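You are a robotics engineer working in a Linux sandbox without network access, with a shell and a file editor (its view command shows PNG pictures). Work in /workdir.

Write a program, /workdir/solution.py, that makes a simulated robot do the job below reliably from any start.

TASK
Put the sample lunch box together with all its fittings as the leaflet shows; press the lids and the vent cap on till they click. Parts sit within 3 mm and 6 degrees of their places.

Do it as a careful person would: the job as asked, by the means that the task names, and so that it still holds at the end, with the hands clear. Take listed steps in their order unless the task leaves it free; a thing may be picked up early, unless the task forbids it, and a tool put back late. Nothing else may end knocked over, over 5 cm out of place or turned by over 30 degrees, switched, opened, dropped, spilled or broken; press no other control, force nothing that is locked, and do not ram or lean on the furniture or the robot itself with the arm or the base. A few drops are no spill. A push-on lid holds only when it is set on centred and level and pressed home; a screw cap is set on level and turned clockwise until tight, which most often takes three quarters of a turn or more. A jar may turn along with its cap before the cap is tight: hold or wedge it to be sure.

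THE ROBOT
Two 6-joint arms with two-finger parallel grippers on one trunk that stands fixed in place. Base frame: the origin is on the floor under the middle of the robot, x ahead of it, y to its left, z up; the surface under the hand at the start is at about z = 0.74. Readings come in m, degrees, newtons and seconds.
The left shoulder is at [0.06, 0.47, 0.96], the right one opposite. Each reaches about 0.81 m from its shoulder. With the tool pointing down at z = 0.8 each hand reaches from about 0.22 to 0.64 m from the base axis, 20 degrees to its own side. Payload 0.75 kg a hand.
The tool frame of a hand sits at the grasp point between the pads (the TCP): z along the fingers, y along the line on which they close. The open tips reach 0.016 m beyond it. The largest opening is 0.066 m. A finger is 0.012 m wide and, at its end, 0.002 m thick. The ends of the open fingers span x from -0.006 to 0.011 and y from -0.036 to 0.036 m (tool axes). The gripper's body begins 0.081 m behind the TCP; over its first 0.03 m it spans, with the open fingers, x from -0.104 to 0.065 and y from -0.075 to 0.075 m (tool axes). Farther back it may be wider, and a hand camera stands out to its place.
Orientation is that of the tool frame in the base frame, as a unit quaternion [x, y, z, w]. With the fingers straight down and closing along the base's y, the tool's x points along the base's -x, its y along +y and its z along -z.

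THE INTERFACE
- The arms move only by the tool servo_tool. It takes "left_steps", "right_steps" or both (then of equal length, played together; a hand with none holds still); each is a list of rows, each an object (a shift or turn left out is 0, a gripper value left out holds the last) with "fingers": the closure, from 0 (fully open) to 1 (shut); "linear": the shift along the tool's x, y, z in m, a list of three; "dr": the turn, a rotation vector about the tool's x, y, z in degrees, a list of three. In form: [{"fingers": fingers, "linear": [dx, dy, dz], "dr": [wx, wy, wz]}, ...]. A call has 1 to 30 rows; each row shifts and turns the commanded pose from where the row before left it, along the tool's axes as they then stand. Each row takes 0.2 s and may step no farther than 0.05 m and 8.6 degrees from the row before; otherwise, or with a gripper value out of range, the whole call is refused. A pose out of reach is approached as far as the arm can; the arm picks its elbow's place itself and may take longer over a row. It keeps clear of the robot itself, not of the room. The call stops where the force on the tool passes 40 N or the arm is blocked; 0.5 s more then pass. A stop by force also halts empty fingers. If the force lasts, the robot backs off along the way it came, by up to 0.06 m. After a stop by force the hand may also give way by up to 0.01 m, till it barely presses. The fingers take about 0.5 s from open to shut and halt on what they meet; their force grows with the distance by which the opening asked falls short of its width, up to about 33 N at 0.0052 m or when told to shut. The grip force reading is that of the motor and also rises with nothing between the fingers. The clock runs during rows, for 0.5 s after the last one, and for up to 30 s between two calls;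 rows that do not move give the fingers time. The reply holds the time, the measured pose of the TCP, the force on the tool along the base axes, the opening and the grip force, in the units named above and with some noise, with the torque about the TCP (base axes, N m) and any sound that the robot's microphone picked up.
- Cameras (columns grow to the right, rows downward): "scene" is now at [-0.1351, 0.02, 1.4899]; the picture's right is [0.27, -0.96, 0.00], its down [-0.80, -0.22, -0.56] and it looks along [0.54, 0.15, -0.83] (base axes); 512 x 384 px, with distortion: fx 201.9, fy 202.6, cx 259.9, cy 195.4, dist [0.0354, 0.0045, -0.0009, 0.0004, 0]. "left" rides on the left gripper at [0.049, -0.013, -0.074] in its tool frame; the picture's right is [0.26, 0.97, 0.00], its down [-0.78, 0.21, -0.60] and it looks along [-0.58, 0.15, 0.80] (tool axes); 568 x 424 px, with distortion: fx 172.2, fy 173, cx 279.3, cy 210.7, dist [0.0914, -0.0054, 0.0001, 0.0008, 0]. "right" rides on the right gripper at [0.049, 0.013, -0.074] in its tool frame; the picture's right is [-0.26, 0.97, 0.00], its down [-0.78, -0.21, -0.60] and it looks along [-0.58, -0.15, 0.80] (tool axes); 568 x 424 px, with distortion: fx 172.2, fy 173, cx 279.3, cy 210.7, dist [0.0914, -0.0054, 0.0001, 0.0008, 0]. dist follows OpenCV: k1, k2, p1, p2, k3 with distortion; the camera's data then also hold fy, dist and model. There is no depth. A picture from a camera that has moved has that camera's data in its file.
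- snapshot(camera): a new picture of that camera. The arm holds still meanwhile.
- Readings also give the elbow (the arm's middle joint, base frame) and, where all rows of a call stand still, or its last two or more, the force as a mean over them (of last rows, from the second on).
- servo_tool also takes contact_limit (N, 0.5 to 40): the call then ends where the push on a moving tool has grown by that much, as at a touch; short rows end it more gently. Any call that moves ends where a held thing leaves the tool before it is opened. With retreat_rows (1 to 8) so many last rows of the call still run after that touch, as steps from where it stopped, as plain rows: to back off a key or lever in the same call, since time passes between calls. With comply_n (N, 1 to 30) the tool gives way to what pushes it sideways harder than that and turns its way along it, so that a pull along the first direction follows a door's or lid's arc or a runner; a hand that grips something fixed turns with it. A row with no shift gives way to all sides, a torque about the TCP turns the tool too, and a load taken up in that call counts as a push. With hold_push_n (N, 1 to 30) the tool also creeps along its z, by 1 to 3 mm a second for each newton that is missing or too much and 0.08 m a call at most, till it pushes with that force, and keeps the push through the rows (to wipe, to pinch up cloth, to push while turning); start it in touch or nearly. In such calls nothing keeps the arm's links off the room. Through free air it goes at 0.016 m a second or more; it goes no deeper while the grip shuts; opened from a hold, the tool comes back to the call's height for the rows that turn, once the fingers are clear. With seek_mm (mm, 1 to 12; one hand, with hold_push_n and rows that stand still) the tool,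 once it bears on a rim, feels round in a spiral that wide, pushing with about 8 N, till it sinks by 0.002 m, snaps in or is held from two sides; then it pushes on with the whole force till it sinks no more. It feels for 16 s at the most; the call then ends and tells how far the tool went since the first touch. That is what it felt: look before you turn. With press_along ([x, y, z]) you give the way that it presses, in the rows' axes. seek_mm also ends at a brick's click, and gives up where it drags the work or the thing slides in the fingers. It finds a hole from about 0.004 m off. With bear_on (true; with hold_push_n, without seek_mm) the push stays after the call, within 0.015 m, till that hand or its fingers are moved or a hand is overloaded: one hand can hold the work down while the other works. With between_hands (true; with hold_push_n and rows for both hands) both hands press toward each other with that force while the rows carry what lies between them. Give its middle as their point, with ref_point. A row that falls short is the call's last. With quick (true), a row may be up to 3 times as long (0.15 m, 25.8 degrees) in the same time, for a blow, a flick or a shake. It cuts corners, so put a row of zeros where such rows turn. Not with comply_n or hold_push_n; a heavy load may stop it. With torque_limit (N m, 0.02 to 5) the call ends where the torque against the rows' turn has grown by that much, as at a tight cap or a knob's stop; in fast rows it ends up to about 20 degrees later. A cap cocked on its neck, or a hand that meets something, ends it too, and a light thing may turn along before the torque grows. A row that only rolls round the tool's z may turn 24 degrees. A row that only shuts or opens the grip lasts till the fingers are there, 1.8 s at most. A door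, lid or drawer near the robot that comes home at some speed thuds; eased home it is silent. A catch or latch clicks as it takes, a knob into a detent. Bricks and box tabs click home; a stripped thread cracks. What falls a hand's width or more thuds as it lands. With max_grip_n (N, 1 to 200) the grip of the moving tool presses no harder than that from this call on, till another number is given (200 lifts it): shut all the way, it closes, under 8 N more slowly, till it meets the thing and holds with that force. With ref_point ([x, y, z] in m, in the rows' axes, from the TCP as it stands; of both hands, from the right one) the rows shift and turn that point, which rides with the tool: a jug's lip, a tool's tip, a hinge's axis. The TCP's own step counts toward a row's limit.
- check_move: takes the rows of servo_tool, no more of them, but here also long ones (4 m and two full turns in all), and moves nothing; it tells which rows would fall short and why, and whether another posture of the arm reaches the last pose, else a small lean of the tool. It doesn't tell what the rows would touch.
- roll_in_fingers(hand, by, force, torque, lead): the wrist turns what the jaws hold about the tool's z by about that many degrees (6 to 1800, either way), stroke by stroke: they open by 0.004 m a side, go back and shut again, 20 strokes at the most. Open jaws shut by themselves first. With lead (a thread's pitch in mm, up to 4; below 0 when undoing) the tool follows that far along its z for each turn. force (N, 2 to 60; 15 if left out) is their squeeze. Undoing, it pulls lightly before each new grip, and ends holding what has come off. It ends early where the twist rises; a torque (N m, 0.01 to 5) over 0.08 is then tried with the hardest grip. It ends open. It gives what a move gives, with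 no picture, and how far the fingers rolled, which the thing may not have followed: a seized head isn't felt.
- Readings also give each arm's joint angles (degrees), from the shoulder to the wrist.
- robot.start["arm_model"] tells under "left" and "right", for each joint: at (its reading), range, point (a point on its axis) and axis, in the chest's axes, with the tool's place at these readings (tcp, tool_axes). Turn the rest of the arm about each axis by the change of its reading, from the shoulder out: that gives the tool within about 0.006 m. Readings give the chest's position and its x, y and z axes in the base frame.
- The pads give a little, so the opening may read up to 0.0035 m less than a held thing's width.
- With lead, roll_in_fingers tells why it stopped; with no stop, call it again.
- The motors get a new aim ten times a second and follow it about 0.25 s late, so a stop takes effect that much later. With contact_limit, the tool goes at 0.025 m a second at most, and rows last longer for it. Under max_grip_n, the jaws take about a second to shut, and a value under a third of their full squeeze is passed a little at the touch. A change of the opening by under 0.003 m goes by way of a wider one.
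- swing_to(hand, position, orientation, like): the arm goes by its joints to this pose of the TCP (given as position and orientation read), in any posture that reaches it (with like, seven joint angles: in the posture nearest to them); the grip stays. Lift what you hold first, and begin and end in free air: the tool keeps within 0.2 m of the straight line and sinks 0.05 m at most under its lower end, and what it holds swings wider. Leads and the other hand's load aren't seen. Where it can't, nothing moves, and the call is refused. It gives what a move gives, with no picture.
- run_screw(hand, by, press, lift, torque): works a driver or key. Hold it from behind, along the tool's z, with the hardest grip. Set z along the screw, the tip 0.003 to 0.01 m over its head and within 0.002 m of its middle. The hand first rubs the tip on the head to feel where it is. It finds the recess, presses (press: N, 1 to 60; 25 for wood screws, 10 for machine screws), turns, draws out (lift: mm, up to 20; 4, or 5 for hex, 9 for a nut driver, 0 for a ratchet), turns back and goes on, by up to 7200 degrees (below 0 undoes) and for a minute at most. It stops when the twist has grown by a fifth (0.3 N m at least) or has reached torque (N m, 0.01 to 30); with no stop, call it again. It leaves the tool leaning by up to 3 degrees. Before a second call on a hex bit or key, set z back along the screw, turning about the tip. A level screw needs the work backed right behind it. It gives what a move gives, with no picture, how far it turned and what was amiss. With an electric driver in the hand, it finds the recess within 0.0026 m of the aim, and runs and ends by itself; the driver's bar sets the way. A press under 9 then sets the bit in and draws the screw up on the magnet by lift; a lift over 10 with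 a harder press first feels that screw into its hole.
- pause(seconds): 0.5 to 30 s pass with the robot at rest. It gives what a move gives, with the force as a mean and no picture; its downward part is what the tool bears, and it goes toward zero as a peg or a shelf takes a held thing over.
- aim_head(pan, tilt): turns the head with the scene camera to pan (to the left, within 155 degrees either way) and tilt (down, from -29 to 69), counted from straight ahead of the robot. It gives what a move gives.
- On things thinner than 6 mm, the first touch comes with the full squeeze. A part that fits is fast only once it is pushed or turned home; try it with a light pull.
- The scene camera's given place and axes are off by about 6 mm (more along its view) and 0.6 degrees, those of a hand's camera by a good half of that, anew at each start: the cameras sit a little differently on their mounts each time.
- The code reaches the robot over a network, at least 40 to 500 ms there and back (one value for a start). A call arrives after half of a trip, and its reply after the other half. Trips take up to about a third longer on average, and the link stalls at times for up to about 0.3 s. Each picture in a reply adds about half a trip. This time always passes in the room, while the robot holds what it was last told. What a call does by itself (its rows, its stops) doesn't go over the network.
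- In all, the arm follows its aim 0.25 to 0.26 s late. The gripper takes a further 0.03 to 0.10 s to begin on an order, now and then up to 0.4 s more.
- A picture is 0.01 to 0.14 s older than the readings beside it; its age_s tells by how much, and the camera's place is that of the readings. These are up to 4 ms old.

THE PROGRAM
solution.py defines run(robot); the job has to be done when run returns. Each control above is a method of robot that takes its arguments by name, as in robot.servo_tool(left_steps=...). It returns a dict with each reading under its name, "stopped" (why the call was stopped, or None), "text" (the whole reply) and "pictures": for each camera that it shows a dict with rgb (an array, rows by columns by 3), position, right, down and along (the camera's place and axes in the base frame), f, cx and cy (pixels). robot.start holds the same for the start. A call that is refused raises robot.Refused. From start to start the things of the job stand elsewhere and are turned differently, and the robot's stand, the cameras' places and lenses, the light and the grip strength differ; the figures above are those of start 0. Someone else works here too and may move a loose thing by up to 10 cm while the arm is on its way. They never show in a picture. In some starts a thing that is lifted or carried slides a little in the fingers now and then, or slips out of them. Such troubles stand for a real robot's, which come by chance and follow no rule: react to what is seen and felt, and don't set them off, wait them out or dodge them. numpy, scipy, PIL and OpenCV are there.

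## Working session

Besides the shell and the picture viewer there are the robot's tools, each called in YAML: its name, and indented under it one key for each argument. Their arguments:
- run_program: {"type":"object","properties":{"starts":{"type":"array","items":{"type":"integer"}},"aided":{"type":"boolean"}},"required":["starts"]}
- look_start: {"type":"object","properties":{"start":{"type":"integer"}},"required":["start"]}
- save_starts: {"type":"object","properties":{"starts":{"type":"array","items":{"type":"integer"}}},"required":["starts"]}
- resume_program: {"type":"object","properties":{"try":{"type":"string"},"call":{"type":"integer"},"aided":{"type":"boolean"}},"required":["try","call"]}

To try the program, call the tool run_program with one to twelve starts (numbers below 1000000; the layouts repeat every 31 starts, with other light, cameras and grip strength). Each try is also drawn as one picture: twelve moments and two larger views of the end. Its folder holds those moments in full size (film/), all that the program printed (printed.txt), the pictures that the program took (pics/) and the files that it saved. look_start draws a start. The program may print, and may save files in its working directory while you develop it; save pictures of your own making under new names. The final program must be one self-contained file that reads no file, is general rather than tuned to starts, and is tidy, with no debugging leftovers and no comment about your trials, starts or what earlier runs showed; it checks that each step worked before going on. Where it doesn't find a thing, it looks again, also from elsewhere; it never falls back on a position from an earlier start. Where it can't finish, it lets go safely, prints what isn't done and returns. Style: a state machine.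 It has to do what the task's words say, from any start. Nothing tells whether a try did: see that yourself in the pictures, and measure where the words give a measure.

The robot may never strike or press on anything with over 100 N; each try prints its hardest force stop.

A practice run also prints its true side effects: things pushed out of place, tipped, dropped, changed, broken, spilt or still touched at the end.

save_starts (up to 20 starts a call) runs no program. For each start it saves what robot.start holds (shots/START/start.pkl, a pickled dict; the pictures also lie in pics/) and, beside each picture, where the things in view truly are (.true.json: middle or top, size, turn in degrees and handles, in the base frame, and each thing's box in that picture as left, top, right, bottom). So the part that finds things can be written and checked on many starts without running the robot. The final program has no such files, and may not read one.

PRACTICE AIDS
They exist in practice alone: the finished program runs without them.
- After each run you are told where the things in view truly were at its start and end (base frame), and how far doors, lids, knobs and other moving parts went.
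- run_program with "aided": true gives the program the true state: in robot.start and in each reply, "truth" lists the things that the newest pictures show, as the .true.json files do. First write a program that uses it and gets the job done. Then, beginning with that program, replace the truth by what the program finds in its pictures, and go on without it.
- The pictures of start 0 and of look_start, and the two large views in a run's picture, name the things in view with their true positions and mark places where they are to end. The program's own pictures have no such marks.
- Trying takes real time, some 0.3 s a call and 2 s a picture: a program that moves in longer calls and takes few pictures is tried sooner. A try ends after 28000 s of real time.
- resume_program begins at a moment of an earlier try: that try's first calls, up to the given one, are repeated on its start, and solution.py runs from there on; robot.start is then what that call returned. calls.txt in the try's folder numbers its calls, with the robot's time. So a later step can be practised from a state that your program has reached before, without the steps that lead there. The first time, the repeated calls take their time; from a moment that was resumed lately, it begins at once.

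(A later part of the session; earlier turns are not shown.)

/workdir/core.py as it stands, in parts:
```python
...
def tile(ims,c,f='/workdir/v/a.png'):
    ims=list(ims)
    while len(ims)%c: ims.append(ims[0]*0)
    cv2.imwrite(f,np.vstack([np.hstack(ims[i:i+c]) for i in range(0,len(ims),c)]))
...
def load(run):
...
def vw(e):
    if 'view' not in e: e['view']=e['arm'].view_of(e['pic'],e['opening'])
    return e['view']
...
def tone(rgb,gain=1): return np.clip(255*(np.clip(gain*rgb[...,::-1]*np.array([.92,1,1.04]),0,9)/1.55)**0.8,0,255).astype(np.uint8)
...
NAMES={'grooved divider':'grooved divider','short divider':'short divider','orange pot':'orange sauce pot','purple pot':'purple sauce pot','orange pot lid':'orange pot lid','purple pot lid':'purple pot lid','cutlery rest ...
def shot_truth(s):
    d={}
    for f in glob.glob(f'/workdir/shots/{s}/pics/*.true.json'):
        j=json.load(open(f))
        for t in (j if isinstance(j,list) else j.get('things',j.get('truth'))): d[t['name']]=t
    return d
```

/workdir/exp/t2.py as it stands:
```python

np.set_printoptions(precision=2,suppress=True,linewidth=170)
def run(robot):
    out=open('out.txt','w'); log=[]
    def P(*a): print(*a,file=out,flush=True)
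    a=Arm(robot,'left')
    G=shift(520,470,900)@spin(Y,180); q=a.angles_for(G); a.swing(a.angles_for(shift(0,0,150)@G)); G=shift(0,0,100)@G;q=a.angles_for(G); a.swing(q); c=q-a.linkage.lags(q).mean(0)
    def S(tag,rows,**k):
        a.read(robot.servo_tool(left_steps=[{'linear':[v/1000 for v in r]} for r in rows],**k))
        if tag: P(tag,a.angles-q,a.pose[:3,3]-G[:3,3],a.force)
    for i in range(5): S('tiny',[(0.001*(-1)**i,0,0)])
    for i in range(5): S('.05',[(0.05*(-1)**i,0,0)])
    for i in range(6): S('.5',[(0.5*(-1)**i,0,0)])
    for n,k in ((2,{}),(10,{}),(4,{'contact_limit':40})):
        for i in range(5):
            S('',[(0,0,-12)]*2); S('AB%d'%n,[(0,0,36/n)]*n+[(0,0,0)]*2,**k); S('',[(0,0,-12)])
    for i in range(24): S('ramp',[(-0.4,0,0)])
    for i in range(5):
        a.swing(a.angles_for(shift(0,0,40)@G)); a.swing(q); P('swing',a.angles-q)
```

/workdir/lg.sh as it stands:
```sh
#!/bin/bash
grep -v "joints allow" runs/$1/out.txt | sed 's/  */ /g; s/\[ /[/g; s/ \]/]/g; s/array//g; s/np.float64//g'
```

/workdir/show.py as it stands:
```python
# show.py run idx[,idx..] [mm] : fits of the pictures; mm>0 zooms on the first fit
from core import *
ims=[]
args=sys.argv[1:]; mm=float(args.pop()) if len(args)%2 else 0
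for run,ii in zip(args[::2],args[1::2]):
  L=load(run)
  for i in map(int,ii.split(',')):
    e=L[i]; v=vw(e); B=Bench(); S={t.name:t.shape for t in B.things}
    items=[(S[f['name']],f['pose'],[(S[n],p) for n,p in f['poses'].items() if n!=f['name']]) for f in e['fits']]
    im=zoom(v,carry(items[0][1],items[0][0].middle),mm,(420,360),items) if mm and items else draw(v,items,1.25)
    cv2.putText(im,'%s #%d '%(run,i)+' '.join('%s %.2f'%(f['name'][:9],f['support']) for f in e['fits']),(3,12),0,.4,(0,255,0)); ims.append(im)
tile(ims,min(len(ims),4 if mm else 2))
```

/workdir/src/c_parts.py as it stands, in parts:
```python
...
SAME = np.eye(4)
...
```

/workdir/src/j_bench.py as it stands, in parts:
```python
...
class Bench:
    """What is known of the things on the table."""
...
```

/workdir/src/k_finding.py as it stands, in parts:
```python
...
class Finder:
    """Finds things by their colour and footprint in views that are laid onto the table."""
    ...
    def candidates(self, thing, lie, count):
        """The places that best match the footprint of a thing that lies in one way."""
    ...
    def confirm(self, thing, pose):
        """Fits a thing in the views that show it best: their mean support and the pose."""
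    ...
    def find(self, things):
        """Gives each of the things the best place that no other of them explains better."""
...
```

```bash
cd /workdir && ./lg.sh 021_start10 | awk '/BRING/{n++} n>=1&&n<=2' | grep -v "loose" | cut -c1-130 | head -130
```

```text
296 BRING
305 fit#37 grooved divider tight 0.62 61 d [-1. 0.3 -0.8 0.1 0.9 0.4] err [1.6 -2.3 3.4] tilt 5
305 fit#37 box 0.66 506 d [1.1 -0.4 -0.3 -0.1 -0.2 -0.1] err [1.9 -2.7 0.3] tilt 0
309 line dz -26 miss [-0.7 0.1 -1.4] w 2.9
309 LOWER
311 line dz 0 miss [-0.1 -1.2 -0.7] w 2.9
311 fit#38 grooved divider tight 0.49 53 d [-0.5 0.2 -0.4 -0.1 0.4 0.4] err [2.4 -2.4 3.6] tilt 5
311 fit#38 box 0.62 478 d [0.3 1.7 -0.4 0. -0.1 -4.1] err [2.3 -3. 0.2] tilt 0
314 line dz -7 miss [1.4 1. 4.9] w 2.9
315 line dz -14 miss [1.5 2.3 6.5] w 2.9
315 LOWER
317 line dz 10 miss [-0.8 -1.2 -3.3] w 2.9
317 fit#39 grooved divider tight 0.58 48 d [-0.2 0.1 -0.3 -0.1 0.3 0.3] err [2.7 -2.2 2.6] tilt 4
317 fit#39 box 0.60 466 d [-0.5 0.1 0.2 -0. 0.1 -2.1] err [1.8 -2.9 0.8] tilt 0
319 line dz -4 miss [1.1 -0.1 2.3] w 2.9
320 line dz -11 miss [1.3 1.5 3.3] w 2.9
320 LOWER
322 line dz 14 miss [-2.2 1. -1.7] w 2.9
322 fit#40 grooved divider tight 0.56 48 d [-0.3 0.2 -0.2 0.1 0.2 0.2] err [2.2 -1.7 1.7] tilt 3
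322 fit#40 box 0.59 471 d [-2.3 -0.2 -0.4 -0.1 -0.1 -0.7] err [1.5 -2.1 0.2] tilt 0
324 line dz -7 miss [-0.5 1.1 -1.4] w 2.9
325 line dz -8 miss [0.5 1.7 1.1] w 2.9
327 line dz -15 miss [0.3 1.1 -0.6] w 2.9
329 line dz -15 miss [0.7 1.2 2.6] w 2.9
329 RELEASE
331 grip 11.00 -> 10.90 0.10
333 line dz 70 miss [-1. -0.2 -1.4] w 10.9
333 CHECK
334 grip 66.00 -> 65.70 0.10
334 fit#41 box 0.73 533 d [0.3 0.1 -0.3 -0.1 -0.1 -0.4] err [1.9 -2.1 0.3] tilt 0
334 fit#41 grooved divider 0.79 112 d [-0.6 -0.2 -0.2 -1.3 -0.1 -0.5] err [1.5 -2.8 0.] tilt 0
334 RESULT grooved divider True tries 3 [5.1 -0.4 21.] 89.00 0 [4. 39.]
334 CHOOSE
334 PLAN short divider
334 route DIRECT left 0.23 open 14 at [0. 0. 28.9] tilt 5.51
334 APPROACH
345 fit#42 short divider 0.82 96 d [-1.6 -0.8 0.7 1.1 0.4 0.4] err [1.8 -1.8 1.7] tilt 0
345 PICK
347 line dz -47 miss [0.2 -0.5 -0.] w 33.6
347 fit#43 short divider 0.78 113 d [-0.3 -0.9 2.9 -0.5 0.5 0.] err [1.5 -2.7 4.6] tilt 0
349 grip 14.00 -> 13.70 0.10
351 line dz -19 miss [-0.6 -0.5 0.1] w 13.7
353 grip 0.00 -> 2.90 30.90
355 line dz 70 miss [-0.6 0.4 -0.1] w 2.9
355 fit#44 short divider tight 0.37 77 d [-0.3 0.4 -0.2 -0.3 -0.1 0.4] err [2.2 -2. 4.4] tilt 0
355 BRING
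364 fit#45 short divider tight 0.76 74 d [0.3 0.8 -0.4 1. 0.5 0.2] err [2.4 -2.6 4.1] tilt 1
364 fit#45 box 0.87 192 d [-0.5 0.7 0.1 0. -0. 0.1] err [1.5 -1.4 0.7] tilt 0
367 line dz -23 miss [0.6 0.2 0.2] w 2.9
367 LOWER
368 line dz -1 miss [-1.1 -0.6 -0.9] w 2.9
368 fit#46 short divider tight 0.75 74 d [0.3 0.8 -0.5 1. 0.6 0.2] err [1.9 -2.3 3.9] tilt 1
368 fit#46 box 0.83 164 d [-0.1 -0.3 0.1 0. -0. -0.1] err [1.4 -1.7 0.7] tilt 0
370 line dz -7 miss [0.4 -0.4 1.4] w 2.9
372 line dz -10 miss [-1.7 0.9 -2.7] w 2.9
374 line dz -11 miss [-0.3 0.4 -0.9] w 2.9
375 line dz -15 miss [0.3 -0.9 4.9] w 2.9
375 LOWER
377 line dz 42 miss [-0.1 0.9 -1.3] w 2.9
377 fit#47 short divider tight 0.73 73 d [0.4 1.3 -0.5 0.7 0.6 0.4] err [2. -1.7 4.9] tilt 1
377 fit#47 box 0.84 163 d [-0.1 0.9 0.3 -0. -0. -0.2] err [1.3 -1.8 0.9] tilt 0
379 line dz -7 miss [-1.8 0.2 -1.4] w 2.9
380 line dz -8 miss [-0.3 -0.1 0.5] w 2.9
382 line dz -14 miss [0.5 -0.5 -0.] w 2.9
384 line dz -15 miss [1.3 -1.2 6.2] w 2.9
384 LOWER
385 line dz 40 miss [0.1 -0.6 -1.5] w 2.9
385 fit#48 short divider tight 0.71 73 d [0.3 1.3 -0.5 1.1 0.8 0.4] err [2.2 -2.9 5.3] tilt 0
385 fit#48 box 0.83 166 d [1. -0.7 0. -0. -0. -0.4] err [1.4 -2.5 0.6] tilt 0
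388 line dz -7 miss [-1.1 0.5 -1.6] w 2.9
389 line dz -7 miss [-0.1 -0.5 0.6] w 2.9
391 line dz -15 miss [0.1 0. 0.8] w 2.9
392 line dz -16 miss [1.8 -1.3 6.1] w 2.9
392 LOWER
394 line dz 40 miss [1. 0.2 0.5] w 2.9
394 fit#49 short divider tight 0.71 74 d [0.3 1.5 -0.6 1.3 0.9 0.4] err [2. -2.6 5.] tilt 1
394 fit#49 box 0.84 167 d [0.3 0.3 0.2 -0. -0. -0.2] err [0.7 -2.3 0.8] tilt 0
396 line dz -8 miss [1.1 -0.7 2.4] w 2.9
398 line dz -11 miss [0.4 -0.9 1.4] w 2.9
400 line dz -15 miss [0.7 -1.2 0.8] w 2.9
402 line dz -16 miss [1.4 -1.4 6.1] w 2.9
402 LOWER
403 line dz 40 miss [-0.5 0.5 -0.3] w 2.9
403 fit#50 short divider tight 0.68 74 d [0.3 1.5 -0.5 1.3 0.9 0.4] err [2.3 -2.2 5.6] tilt 1
403 fit#50 box 0.83 167 d [1. -0. 0.2 0. -0. -0.2] err [1.7 -2.3 0.8] tilt 0
405 line dz -8 miss [0.9 0.2 -0.5] w 2.9
407 line dz -8 miss [0.6 -1.6 1.3] w 2.9
409 line dz -15 miss [0.7 -0.8 1.2] w 2.9
410 line dz -17 miss [2.1 -1.2 6.1] w 2.9
410 LOWER
412 line dz 40 miss [-1.1 -0.2 -1.3] w 2.9
412 fit#51 short divider tight 0.69 75 d [0.4 1.4 -0.5 1.3 0.6 0.3] err [2. -1.9 5.3] tilt 1
412 fit#51 box 0.84 166 d [0.7 -0.4 0. -0. -0. -0.2] err [1.4 -1.7 0.6] tilt 0
414 line dz -7 miss [0.9 -1.6 0.6] w 2.9
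416 line dz -10 miss [0.5 -1.2 1.] w 2.9
417 line dz -15 miss [0.7 0.4 0.5] w 2.9
419 line dz -16 miss [0.2 -0.8 6.4] w 2.9
419 LOWER
421 line dz 40 miss [-1.5 0.5 0.4] w 2.9
421 fit#52 short divider tight 0.76 74 d [0.4 1.5 -0.6 1.4 0.7 0.4] err [2.4 -2.6 5.2] tilt 1
421 fit#52 box 0.83 173 d [-1.3 1.1 0.2 0. -0. 0.2] err [1.1 -2.6 0.8] tilt 0
423 line dz -9 miss [0.4 -1. 1.8] w 2.9
424 line dz -11 miss [0. -0.5 1.1] w 2.9
426 line dz -15 miss [-0.1 -0.3 -0.5] w 2.9
428 line dz -15 miss [1.4 -1.2 6.] w 2.9
428 LOWER
430 line dz 41 miss [-0.7 0.1 -0.3] w 2.9
430 fit#53 short divider tight 0.72 74 d [0.4 1.4 -0.6 1.5 0.9 0.4] err [1.3 -2.1 4.9] tilt 1
430 fit#53 box 0.84 169 d [-0. 0.6 0.3 -0. -0. 0.] err [1.1 -2. 0.9] tilt 0
432 line dz -8 miss [2.7 -2. 3.5] w 2.9
434 line dz -13 miss [3.2 -3.1 10.] w 2.9
434 LOWER
435 line dz 7 miss [0.3 -0.4 -1.4] w 2.9
435 fit#54 short divider tight 0.77 75 d [0.5 0.7 -0.5 0.1 0. 0.] err [1.7 -1.4 4.8] tilt 6
435 fit#54 box 0.83 172 d [-1.4 1.4 0.4 0. -0. 0.1] err [1.7 -1.6 1.] tilt 0
437 line dz -7 miss [-0.2 -0.7 0.9] w 2.9
439 line dz -10 miss [0.7 -1.5 5.6] w 2.9
439 LOWER
440 line dz 11 miss [-0.2 0.7 -0.4] w 2.9
440 fit#55 short divider tight 0.68 72 d [0.2 0.1 -0.3 0.3 0.4 0.1] err [2.4 -2.8 5.2] tilt 4
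440 fit#55 box 0.84 161 d [-0.3 1. 0.4 -0. -0. 0.1] err [1.4 -1.6 1.] tilt 0
442 line dz -4 miss [-0.6 1. -0.7] w 2.9
444 line dz -8 miss [-0.5 0.5 -1.2] w 2.9
445 line dz -13 miss [0.3 -0.5 0.8] w 2.9
447 line dz -16 miss [0.8 -0.7 2.1] w 2.9
447 RELEASE
449 grip 14.00 -> 13.90 0.00
451 line dz 70 miss [-0.5 0.3 -1.3] w 13.9
451 CHECK
452 grip 66.00 -> 65.70 0.10
```

```bash
cd /workdir && cat t2.py zs.py det.py; python3 t2.py 021_start0 "numeral rack"
```

```text
from core import *
for r,n in zip(sys.argv[1::2],sys.argv[2::2]):
    L=load(r)[:6]; B=Bench(); F=Finder(B,[vw(e) for e in L]); F.find([B.box]); F.find([B.holder,B.rack]); t={t.name:t for t in B.things}[n]; c=1000*np.array(L[-1]['truth'][NAMES[n]]['centre'])
    for i,lie in enumerate(t.lies):
        for s,p in F.candidates(t,lie,3): su,q=F.confirm(t,p@lie); print(r,n,i,'%.2f %.2f'%(s,su),carry(q,t.shape.middle)-c)
# zs.py run name [run name ...]: survey views zoomed on a thing
from core import *
ims=[]
for r,n in zip(sys.argv[1::2],sys.argv[2::2]):
    L=load(r)[:6]; c=1000*np.array(load(r)[12]['truth'][NAMES[n]]['centre']); col={t.name:t for t in Bench().things}[n].shape.colour; o=[]
    for e in L:
        v=vw(e); im=zoom(v,c,170,(200,130)); px=v.pixels(c[None]+5*Z); o.append((100*sample(v.rgb,px)[0]).astype(int)); v.rgb=np.repeat(v.likeness(col)[...,None],3,2)*1.5+.2*v.masked[...,None].astype('f4'); ims.append(np.vstack([im,zoom(v,c,170,(200,130))]))
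    print(*o)
tile(ims,6)
from core import *
import multiprocessing as mp
def one(r):
    L=[e for e in load(r) if e['tag'] in('survey','calibrate')][:6]; t0=time.time(); o=r+' '
    for h in('left','right'):
        E=[e for e in L if e['h']==h]; E[0]['arm'].tint=table_tint([e['arm'].view_of(e['pic'],66) for e in E])
    B=Bench(); F=Finder(B,[vw(e) for e in L]); T=L[-1]['truth']
    if not T: return ''
    F.find([B.box]); F=Finder(B,F.views,B.box.middle,420); found=[]; old=F.find; F.find=lambda t:found.extend(old(t)); F.take_stock(); o+='front %d back %d '%(B.front,B.back)
    for t in B.things[1:]:
        tr=T.get(NAMES.get(t.name,'numeral holder'))
        if tr is None: continue
        c=1000*np.array(tr['centre'])+(B.box.middle-1000*np.array(T[NAMES['box']]['centre'])); S=[s for s in found if s.thing is t]
        def wrong(p): return norm((carry(p,t.shape.middle)-c)[:2])>8 or abs(abs(p[2,2])-abs(np.cos(np.radians(tr['tilt']))))>.5 or (t.name in('spoon','fork') and abs(wrap(heading(p[:3,0])-tr['yaw']))>20)
        good=max([s.merit for s in S if not wrong(s.pose)],default=0); bad=max([s.merit for s in S if wrong(s.pose)],default=0)
        if t.local is None or wrong(t.pose) or good<bad+.1 or good<.95 or norm(t.middle-c)>6: o+='%s %s %.2f/%.2f %s; '%(t.name,'MISSING' if t.local is None else 'WRONG' if wrong(t.pose) else '',good,bad,t.middle-c if t.local is not None and norm(t.middle-c)>6 else '')
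    return o+'   %.0fs'%(time.time()-t0)
cv2.setNumThreads(1)
with mp.Pool(2) as p:
    for o in p.imap(one,[f.split('/')[1] for a in sys.argv[1:] for f in sorted(glob.glob(f'runs/{a}*/log.pkl'))]): print(o)Traceback (most recent call last):
  File "/workdir/t2.py", line 3, in <module>
    L=load(r)[:6]; B=Bench(); F=Finder(B,[vw(e) for e in L]); F.find([B.box]); F.find([B.holder,B.rack]); t={t.name:t for t in B.things}[n]; c=1000*np.array(L[-1]['truth'][NAMES[n]]['centre'])
                                                                                                                                                                            ~~~~~^^^
KeyError: 'numeral rack'
```

```bash
cd /workdir && ./lg.sh 021_start10 | awk '$1>=255 && $1<306' | cut -c1-130; python3 show.py 021_start10 35,36,37,38
```

```text
255 fit#31 grooved divider loose 0.90 112 d [-0.7 -0.1 -0.2 -0.8 0. 0.] err [1.3 -1.6 0.6] tilt 86
255 fit#31 grooved divider tight 0.89 113 d [-0.6 0.1 -0.3 -0.6 -0.1 -0.1] err [1.5 -1.4 0.5] tilt 86
261 fit#32 grooved divider 0.65 163 d [-0.5 0.2 -0.8 0.3 -0.2 -0.2] err [1. -1.2 0.7] tilt 86
272 fit#33 grooved divider loose 0.61 131 d [-0.5 -0.5 -0.2 -0.4 -0.8 0.1] err [0.6 -3.7 0.6] tilt 48
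272 fit#33 grooved divider tight 0.62 132 d [-0.6 -0.2 0.1 -0.3 -0.6 -0.2] err [0.5 -3.4 0.9] tilt 48
282 fit#34 grooved divider 0.69 109 d [-0.5 2.8 0.4 0.6 0.4 -0.1] err [0. -1.6 1.3] tilt 48
284 line dz -13 miss [1.3 -0.6 1.1] w 34.0
284 fit#35 grooved divider 0.69 120 d [-0.2 0.3 -0.3 0.1 0. 0.] err [-0.1 -1.3 1.1] tilt 48
285 grip 22.00 -> 22.10 0.10
287 line dz -22 miss [2.5 -0.6 0.] w 22.1
289 grip 0.00 -> 2.90 30.80
290 grip 51.00 -> 50.60 0.00
292 line dz 40 miss [0.5 0.2 -0.6] w 50.6
296 fit#36 grooved divider 0.51 52 d [-0.7 -0.2 0.5 0.5 1.2 1.2] err [-0.6 -1.8 0.9] tilt 48
296 BRING
305 fit#37 grooved divider loose 0.68 62 d [-1. 0.2 -2.2 0.1 3.9 0.3] err [1.6 -2.4 2.] tilt 5
305 fit#37 grooved divider tight 0.62 61 d [-1. 0.3 -0.8 0.1 0.9 0.4] err [1.6 -2.3 3.4] tilt 5
305 fit#37 box 0.66 506 d [1.1 -0.4 -0.3 -0.1 -0.2 -0.1] err [1.9 -2.7 0.3] tilt 0
```

View /workdir/v/a.png

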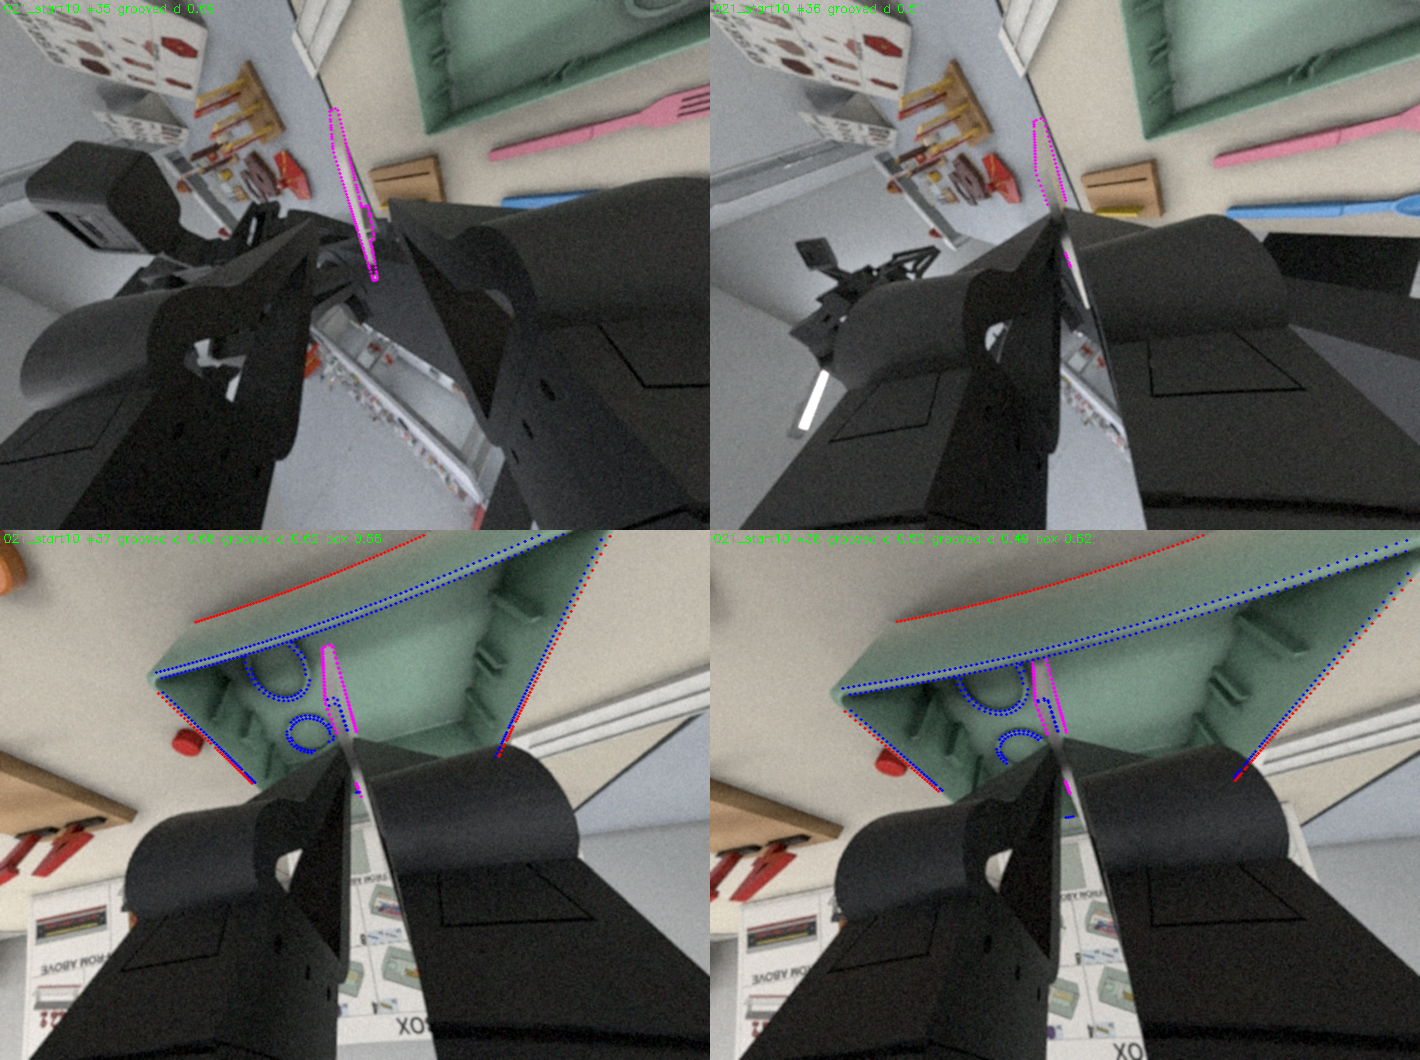

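```bash
cd /workdir && grep -n "NAMES" core.py; echo "NAMES['numeral rack']='numeral holder'" >> core.py; python3 t2.py 021_start0 "numeral rack" 021_start0 "short divider"; python3 zs.py 021_start0 "numeral rack" 021_start0 "short divider"
```

```text
51:NAMES={'grooved divider':'grooved divider','short divider':'short divider','orange pot':'orange sauce pot','purple pot':'purple sauce pot','orange pot lid':'orange pot lid','purple pot lid':'purple pot lid','cutlery rest':'cutlery rest','spoon':'thick spoon','fork':'thick fork','box lid':'lunch box lid','vent cap':'vent cap','box':'sample lunch box','divider holder':'divider holder','numeral holder':'numeral holder'}Traceback (most recent call last):
  File "/workdir/t2.py", line 3, in <module>
    L=load(r)[:6]; B=Bench(); F=Finder(B,[vw(e) for e in L]); F.find([B.box]); F.find([B.holder,B.rack]); t={t.name:t for t in B.things}[n]; c=1000*np.array(L[-1]['truth'][NAMES[n]]['centre'])
                                                                                                                                                             ~~~~~~~~~~~~~~^^^^^^^^^^
KeyError: 'numeral holder'
Traceback (most recent call last):
  File "/workdir/zs.py", line 5, in <module>
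    L=load(r)[:6]; c=1000*np.array(load(r)[12]['truth'][NAMES[n]]['centre']); col={t.name:t for t in Bench().things}[n].shape.colour; o=[]
                                   ~~~~~~~~~~~~~~~~~~~~^^^^^^^^^^
KeyError: 'numeral holder'
```

View /workdir/v/a.png

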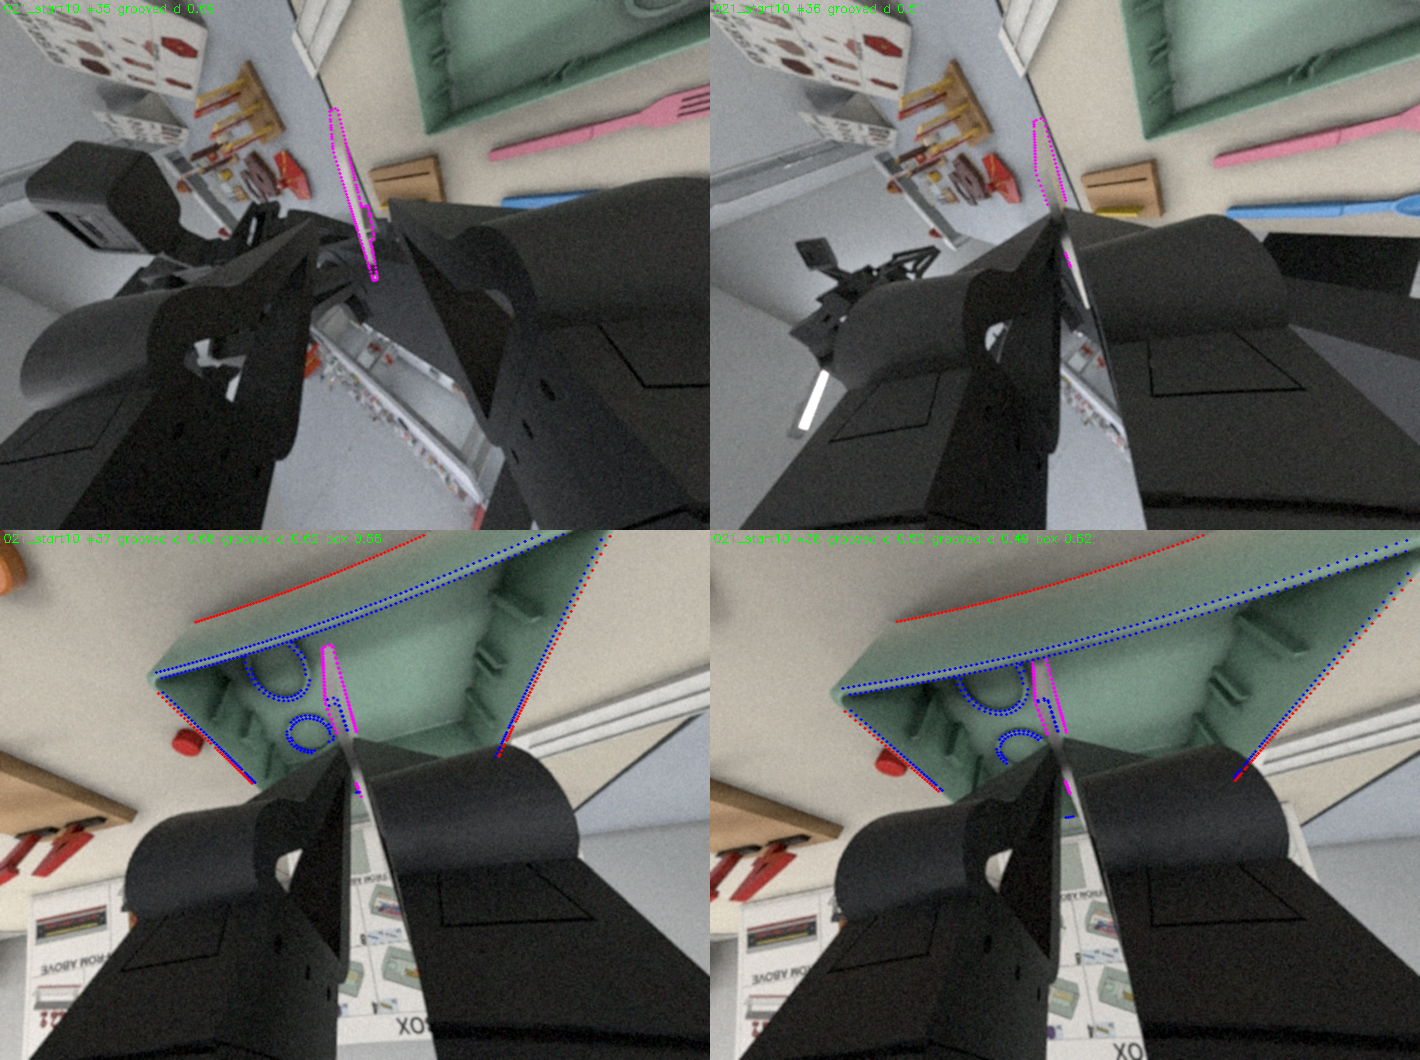

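```bash
cd /workdir && python3 - <<'E'
from core import *
L=load('021_start0'); T=L[-1]['truth']
print([(n,(1000*np.array(t['centre'][:2])).round().tolist()) for n,t in T.items() if n not in NAMES.values() and abs(t['centre'][1])<.42])
for s in range(31):
    T=shot_truth(s); print(s,int('numeral holder' in T),int('two numeral' in T),end='; ')
E
python3 t2.py 021_start0 "short divider"; python3 zs.py 021_start0 "short divider"
```

```text
[('two numeral', [385.0, -317.0]), ('seven numeral', [385.0, -373.0]), ('yuan sign', [465.0, -317.0]), ('four numeral', [545.0, -317.0]), ('nine numeral', [465.0, -373.0]), ('one numeral', [545.0, -373.0]), ('lunch box leaflet', [802.0, -4.0])]
0 0 1; 1 0 1; 2 0 1; 3 0 1; 4 0 1; 5 0 1; 6 0 1; 7 0 1; 8 0 1; 9 0 1; 10 0 1; 11 0 1; 12 0 1; 13 0 1; 14 0 1; 15 0 1; 16 0 1; 17 0 1; 18 0 1; 19 0 1; 20 0 1; 21 0 1; 22 0 1; 23 0 1; 24 0 1; 25 0 1; 26 0 1; 27 0 1; 28 0 1; 29 0 1; 30 0 1; 021_start0 short divider 0 0.41 0.47 [259.5 355.   -3.4]
021_start0 short divider 0 0.38 0.49 [-4.4 -0.2 -4.3]
021_start0 short divider 0 0.28 0.30 [243.4 327.5  -3.1]
021_start0 short divider 1 0.42 0.49 [259.1 354.4   0.5]
021_start0 short divider 1 0.40 0.50 [-5.2 -1.2  0.2]
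021_start0 short divider 1 0.30 0.61 [275.9 382.9   1.6]
021_start0 short divider 2 0.32 0.00 [ -4.   5. -20.]
021_start0 short divider 2 0.27 0.63 [  5.4 -23.2 -18.1]
021_start0 short divider 2 0.26 0.17 [258.5 388.2 -22.8]
[75 61 11] [102 105 100] [107 112 116] [93 85 46] [111 102  62] [80 65 52]
```

View /workdir/v/a.png

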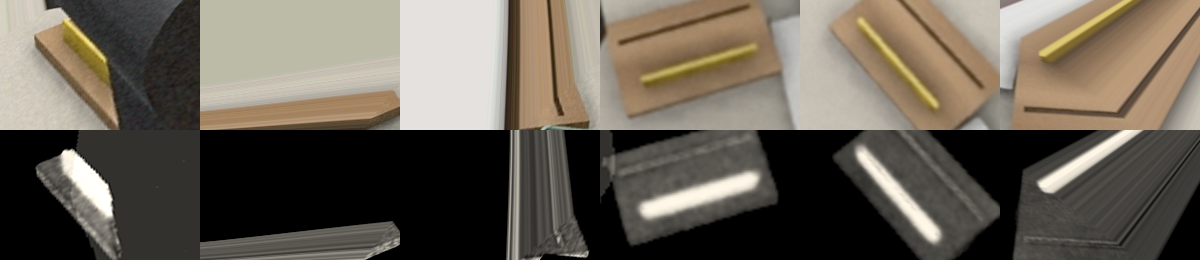

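```bash
cd /workdir && python3 - <<'E'
from core import *
L=load('021_start0')
tile([cv2.resize(tone(vw(e).rgb),None,fx=.8,fy=.8,interpolation=cv2.INTER_AREA) for e in L[:6]],3,'v/b.png')
B=Bench(); F=Finder(B,[vw(e) for e in L[:6]]); F.find([B.box]); print(B.box.middle)
for s,p in F.candidates(B.rack,SAME,3): print(s,p[:2,3],F.confirm(B.rack,p)[0])
o=[]
for s in range(31):
    T=shot_truth(s); b=np.array(T['sample lunch box']['centre'][:2]); o.append(np.r_[1000*b,1000*(np.array(T['two numeral']['centre'][:2])-b)+(80,-28)].round().astype(int).tolist())
print(o)
E
```

```text
[479.1  11.3 771.1]
0.45337746 [384. 214.] 0.14985912666517354
0.39103886 [ 498. -338.] 0.11049005475322782
0.30420503 [578. 594.] 0.1177764596700809
[[480, 10, -15, -355], [480, 110, -15, -355], [472, -15, -7, -330], [430, 60, -15, -355], [521, 64, -6, -359], [476, -32, -11, -363], [418, 33, -3, -328], [469, 26, -4, -371], [419, -8, -4, -337], [463, 67, 2, -362], [430, 10, -15, -355], [424, 125, -9, -370], [469, 2, -4, -347], [480, 60, -15, -355], [480, 10, -15, -355], [410, -6, 5, -339], [474, 18, -9, -363], [413, 103, 2, -348], [530, 160, -15, -355], [480, 160, -15, -355], [468, 41, -3, -336], [430, 60, -15, -355], [470, 51, -5, -346], [417, 14, -2, -359], [510, 83, 5, -378], [480, 10, -15, -355], [415, 10, 0, -355], [464, 50, 1, -345], [480, 10, -15, -355], [480, 60, -15, -355], [430, 60, -15, -355]]
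```

View /workdir/v/b.png

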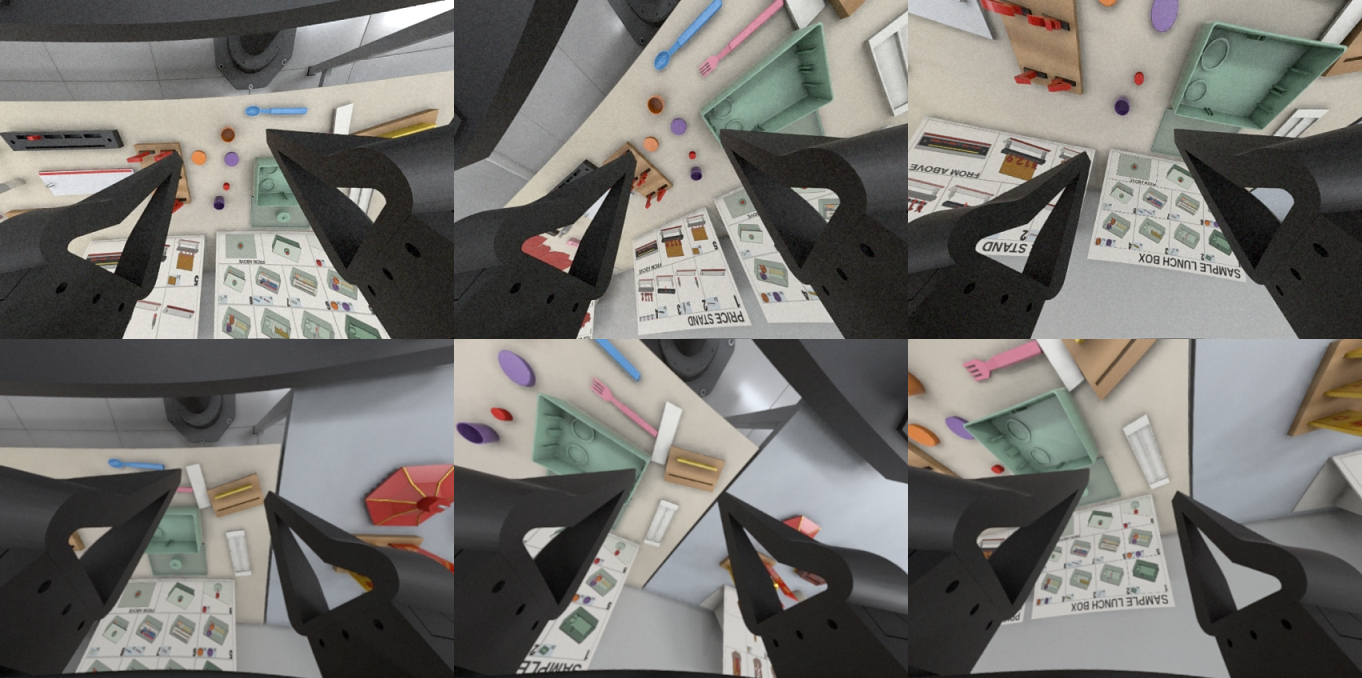

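```bash
cd /workdir && for s in 6 0; do ./lg.sh 021_start$s | awk '/PLAN spoon/{p=1} /PLAN box lid/{p=0} p' | grep -v "loose\|CHOOSE\|APPROACH\|grip 66\|PICK\|CHECK\|RELEASE\| box " | cut -c1-120 | head -62; done
```

```text
571 PLAN spoon
571 route DIRECT left 14.55 open 22 at [-20. 0. 9.1] tilt 0.04
581 fit#72 spoon 0.89 160 d [9.8 -1.7 0.2 -0.1 0.1 -12.8] err [0.5 -3.7 0.6] tilt 0
581 RECOVER !! the spoon lies differently
581 PLAN spoon
581 route DIRECT left 14.52 open 22 at [-20. 0. 9.1] tilt 0.09
591 fit#73 spoon 0.85 137 d [-0.8 -0.2 0.2 -0. -0.1 0.4] err [-0.3 -4. 0.8] tilt 0
593 line dz -50 miss [0.3 0.9 0.9] w 42.1
593 fit#74 spoon 0.91 132 d [0.1 -0.1 -0.1 -0. 0. -0.1] err [-0.2 -4.1 0.7] tilt 0
594 grip 22.00 -> 22.10 0.10
596 line dz -20 miss [-2.5 1.9 -3.] w 22.1
598 grip 0.00 -> 12.00 21.20
601 line dz 70 miss [0.1 0.3 -0.7] w 12.0
601 fit#75 spoon tight 0.76 96 d [-0.1 0.5 -0.2 0.2 0. -0.1] err [0.5 -4.8 0.2] tilt 0
601 BRING
605 fit#76 spoon tight 0.73 95 d [-0. 0.4 -0.5 0.2 0.1 0.2] err [-0.4 -7.1 0.8] tilt 1
608 line dz -54 miss [0.9 -0. -0.2] w 12.0
608 LOWER
609 line dz -1 miss [-1.8 0.7 -2.3] w 12.0
609 fit#77 spoon tight 0.60 93 d [0.1 0.4 -0.2 0.3 -0. 0.3] err [0.2 -7. 1.6] tilt 1
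612 line dz -6 miss [-1.2 0. -0.3] w 12.0
613 line dz -8 miss [-0. -2. 3.] w 12.0
616 grip 17.00 -> 19.50 0.00
618 line dz 70 miss [0.5 -0.3 1.4] w 16.9
620 fit#78 spoon 0.79 139 d [-0.3 -2. 1.2 0.4 -1.9 0.1] err [-1. -6.5 1.8] tilt 0
620 RESULT spoon True tries 1 [2.5 -14.1 49.] 0.00 0 [43. 56.]
620 PLAN fork
620 route DIRECT right 18.70 open 22 at [-5. 0. 10.4] tilt 19.98
633 fit#79 fork 0.80 148 d [0.2 -0.7 0.4 0. -0.1 0.2] err [-1.5 -4.7 0.9] tilt 0
635 line dz -50 miss [-2.3 -1. -1.7] w 41.9
635 fit#80 fork 0.87 170 d [-0.3 -0.2 0.1 0.1 -0.2 -0.1] err [-1.8 -4.9 1.] tilt 0
636 grip 22.00 -> 21.80 0.10
638 line dz -17 miss [-0.3 -0.1 -0.5] w 21.8
640 grip 0.00 -> 12.00 21.30
643 line dz 70 miss [0.7 -1.1 -1.2] w 12.0
643 fit#81 fork tight 0.88 111 d [0. -0.2 -0. 0. -0.2 -0.2] err [-1.1 -5.5 -0.2] tilt 0
643 BRING
648 fit#82 fork tight 0.83 111 d [0. -0.4 0.1 0.2 -0.2 -0.2] err [0.6 -7.9 0.] tilt 1
651 line dz -53 miss [-0.2 0.5 -0.2] w 12.0
651 LOWER
652 line dz -1 miss [0.1 -1.5 -1.5] w 12.0
652 fit#83 fork tight 0.64 112 d [-0.1 -0. -0.1 -0.2 0.1 -0.] err [-0.6 -7.3 0.2] tilt 1
654 line dz -6 miss [-1.3 -2.4 -2.2] w 12.0
656 line dz -6 miss [0.6 0.4 0.8] w 12.0
658 grip 17.00 -> 16.60 0.10
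661 line dz 70 miss [1. -1.2 0.] w 16.6
662 fit#84 fork 0.77 150 d [1.1 0.7 4.3 -2.4 -2.3 0.6] err [0.4 -7.2 4.9] tilt 0
662 RESULT fork False tries 1 [-0.5 14. 49.] 0.00 0 [43. 56.]
662 RECOVER !! the fork doesn't sit well
662 PLAN fork
662 route DIRECT left 17.11 open 22 at [-35. 0. 9.5] tilt 7.46
674 fit#85 fork 0.82 134 d [-0.8 1.7 -0.8 -3.6 -1.5 0.6] err [-0.3 -5.5 4.1] tilt 0
677 line dz -53 miss [-1. 0.3 -1.3] w 41.9
677 fit#86 fork 0.80 125 d [0.3 0.3 -1.1 0.6 0.8 -0.7] err [-0.1 -5.2 3.1] tilt 0
678 grip 22.00 -> 21.80 0.10
680 line dz -21 miss [-0.9 0.4 2.] w 22.1
682 line dz -3 miss [-0.1 -0.5 2.5] w 21.8
684 grip 0.00 -> 12.20 20.90
686 line dz 70 miss [0.8 -0.3 1.3] w 12.2
686 fit#87 fork tight 0.51 97 d [-0.2 0.2 -0.2 0.1 -0.1 0.] err [-0.3 -5.4 2.6] tilt 0
686 BRING
689 fit#88 fork tight 0.82 101 d [-0.2 0.1 -0. 0. -0.2 -0.1] err [-0.8 -7.8 -0.3] tilt 3
540 PLAN spoon
540 route DIRECT left 15.86 open 22 at [-20. 0. 10.2] tilt 14.94
544 fit#75 spoon 0.87 148 d [-0.9 -0.7 0.2 -0. -0.1 0.] err [-1.1 -1.1 0.8] tilt 0
546 line dz -53 miss [-0.9 1.9 -1.] w 42.0
546 fit#76 spoon 0.91 156 d [0.2 -0.2 -0.3 0. -0.1 -0.1] err [-0.8 -1.3 0.5] tilt 0
547 grip 22.00 -> 22.10 0.10
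549 line dz -18 miss [-0.7 -0.1 0.2] w 22.1
551 grip 0.00 -> 11.80 33.30
553 line dz 70 miss [-0.1 0.9 -0.6] w 11.8
553 fit#77 spoon tight 0.85 113 d [-0.1 -0.8 0.6 -0.2 0. 0.] err [-0.5 -1.7 -0.8] tilt 0
553 BRING
556 fit#78 spoon tight 0.79 113 d [-0.1 -0.8 0.5 -0.1 -0.1 0.] err [-0.4 -1.8 0.2] tilt 0
559 line dz -55 miss [1.2 0.9 -0.] w 11.8
559 LOWER
560 line dz -1 miss [0.6 1.5 -1.1] w 11.8
560 fit#79 spoon tight 0.76 112 d [-0.3 -0.6 0.3 0. 0.1 0.2] err [-1. -1.7 0.2] tilt 1
562 line dz -7 miss [1.7 -1.3 0.2] w 11.8
564 line dz -9 miss [1. -0.7 1.2] w 11.8
566 grip 16.00 -> 15.80 0.10
568 line dz 70 miss [-0.4 -0.4 0.4] w 15.8
569 fit#80 spoon 0.81 143 d [0.5 0.6 0.3 0.1 -1.7 -0.] err [-1. -0.9 0.7] tilt 0
569 RESULT spoon True tries 1 [-0.2 -13. 49.] 0.00 0 [43. 56.]
569 PLAN fork
569 route DIRECT left 19.11 open 22 at [-35. 0. 10.4] tilt 19.93
573 fit#81 fork 0.80 157 d [-0.6 0.3 0.3 -0.1 -0.1 -0.1] err [-0.7 -1. 0.9] tilt 0
575 line dz -52 miss [-0.1 0.4 0.4] w 41.8
575 fit#82 fork 0.84 153 d [0.4 0.1 0.2 0. -0.1 -0.1] err [-0.3 -0.9 1.1] tilt 0
577 grip 22.00 -> 21.90 0.00
578 line dz -17 miss [-1.4 0.9 -1.5] w 21.9
580 grip 0.00 -> 11.80 32.60
582 line dz 70 miss [-0.2 1.3 -0.6] w 11.8
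582 fit#83 fork tight 0.89 106 d [0.5 -0.8 0.3 -0.4 -0.2 0.9] err [-0.2 -1. 0.6] tilt 0
582 BRING
586 fit#84 fork tight 0.89 106 d [0.4 -0.7 0.1 -0.1 -0.3 0.6] err [-0.7 -0.7 0.4] tilt 1
589 line dz -52 miss [-0.2 -0.4 0.4] w 11.8
589 LOWER
590 line dz -1 miss [-0.8 -0.1 -1.4] w 11.8
590 fit#85 fork tight 0.73 107 d [0. -0.7 -0.6 0.5 0.1 0.3] err [-0.4 -0.7 -0.6] tilt 0
593 line dz -6 miss [-0.1 -0.7 1.3] w 11.8
594 line dz -10 miss [0.8 -1. 1.7] w 11.8
596 grip 17.00 -> 19.50 0.10
598 line dz 70 miss [0.2 -0.6 1.2] w 17.5
599 fit#86 fork 0.71 158 d [-0.2 0.2 1.9 0.1 -2.1 0.2] err [-0.7 0. 2.6] tilt 0
599 RESULT fork True tries 1 [1.2 13. 49.] 0.00 0 [43. 56.]
```

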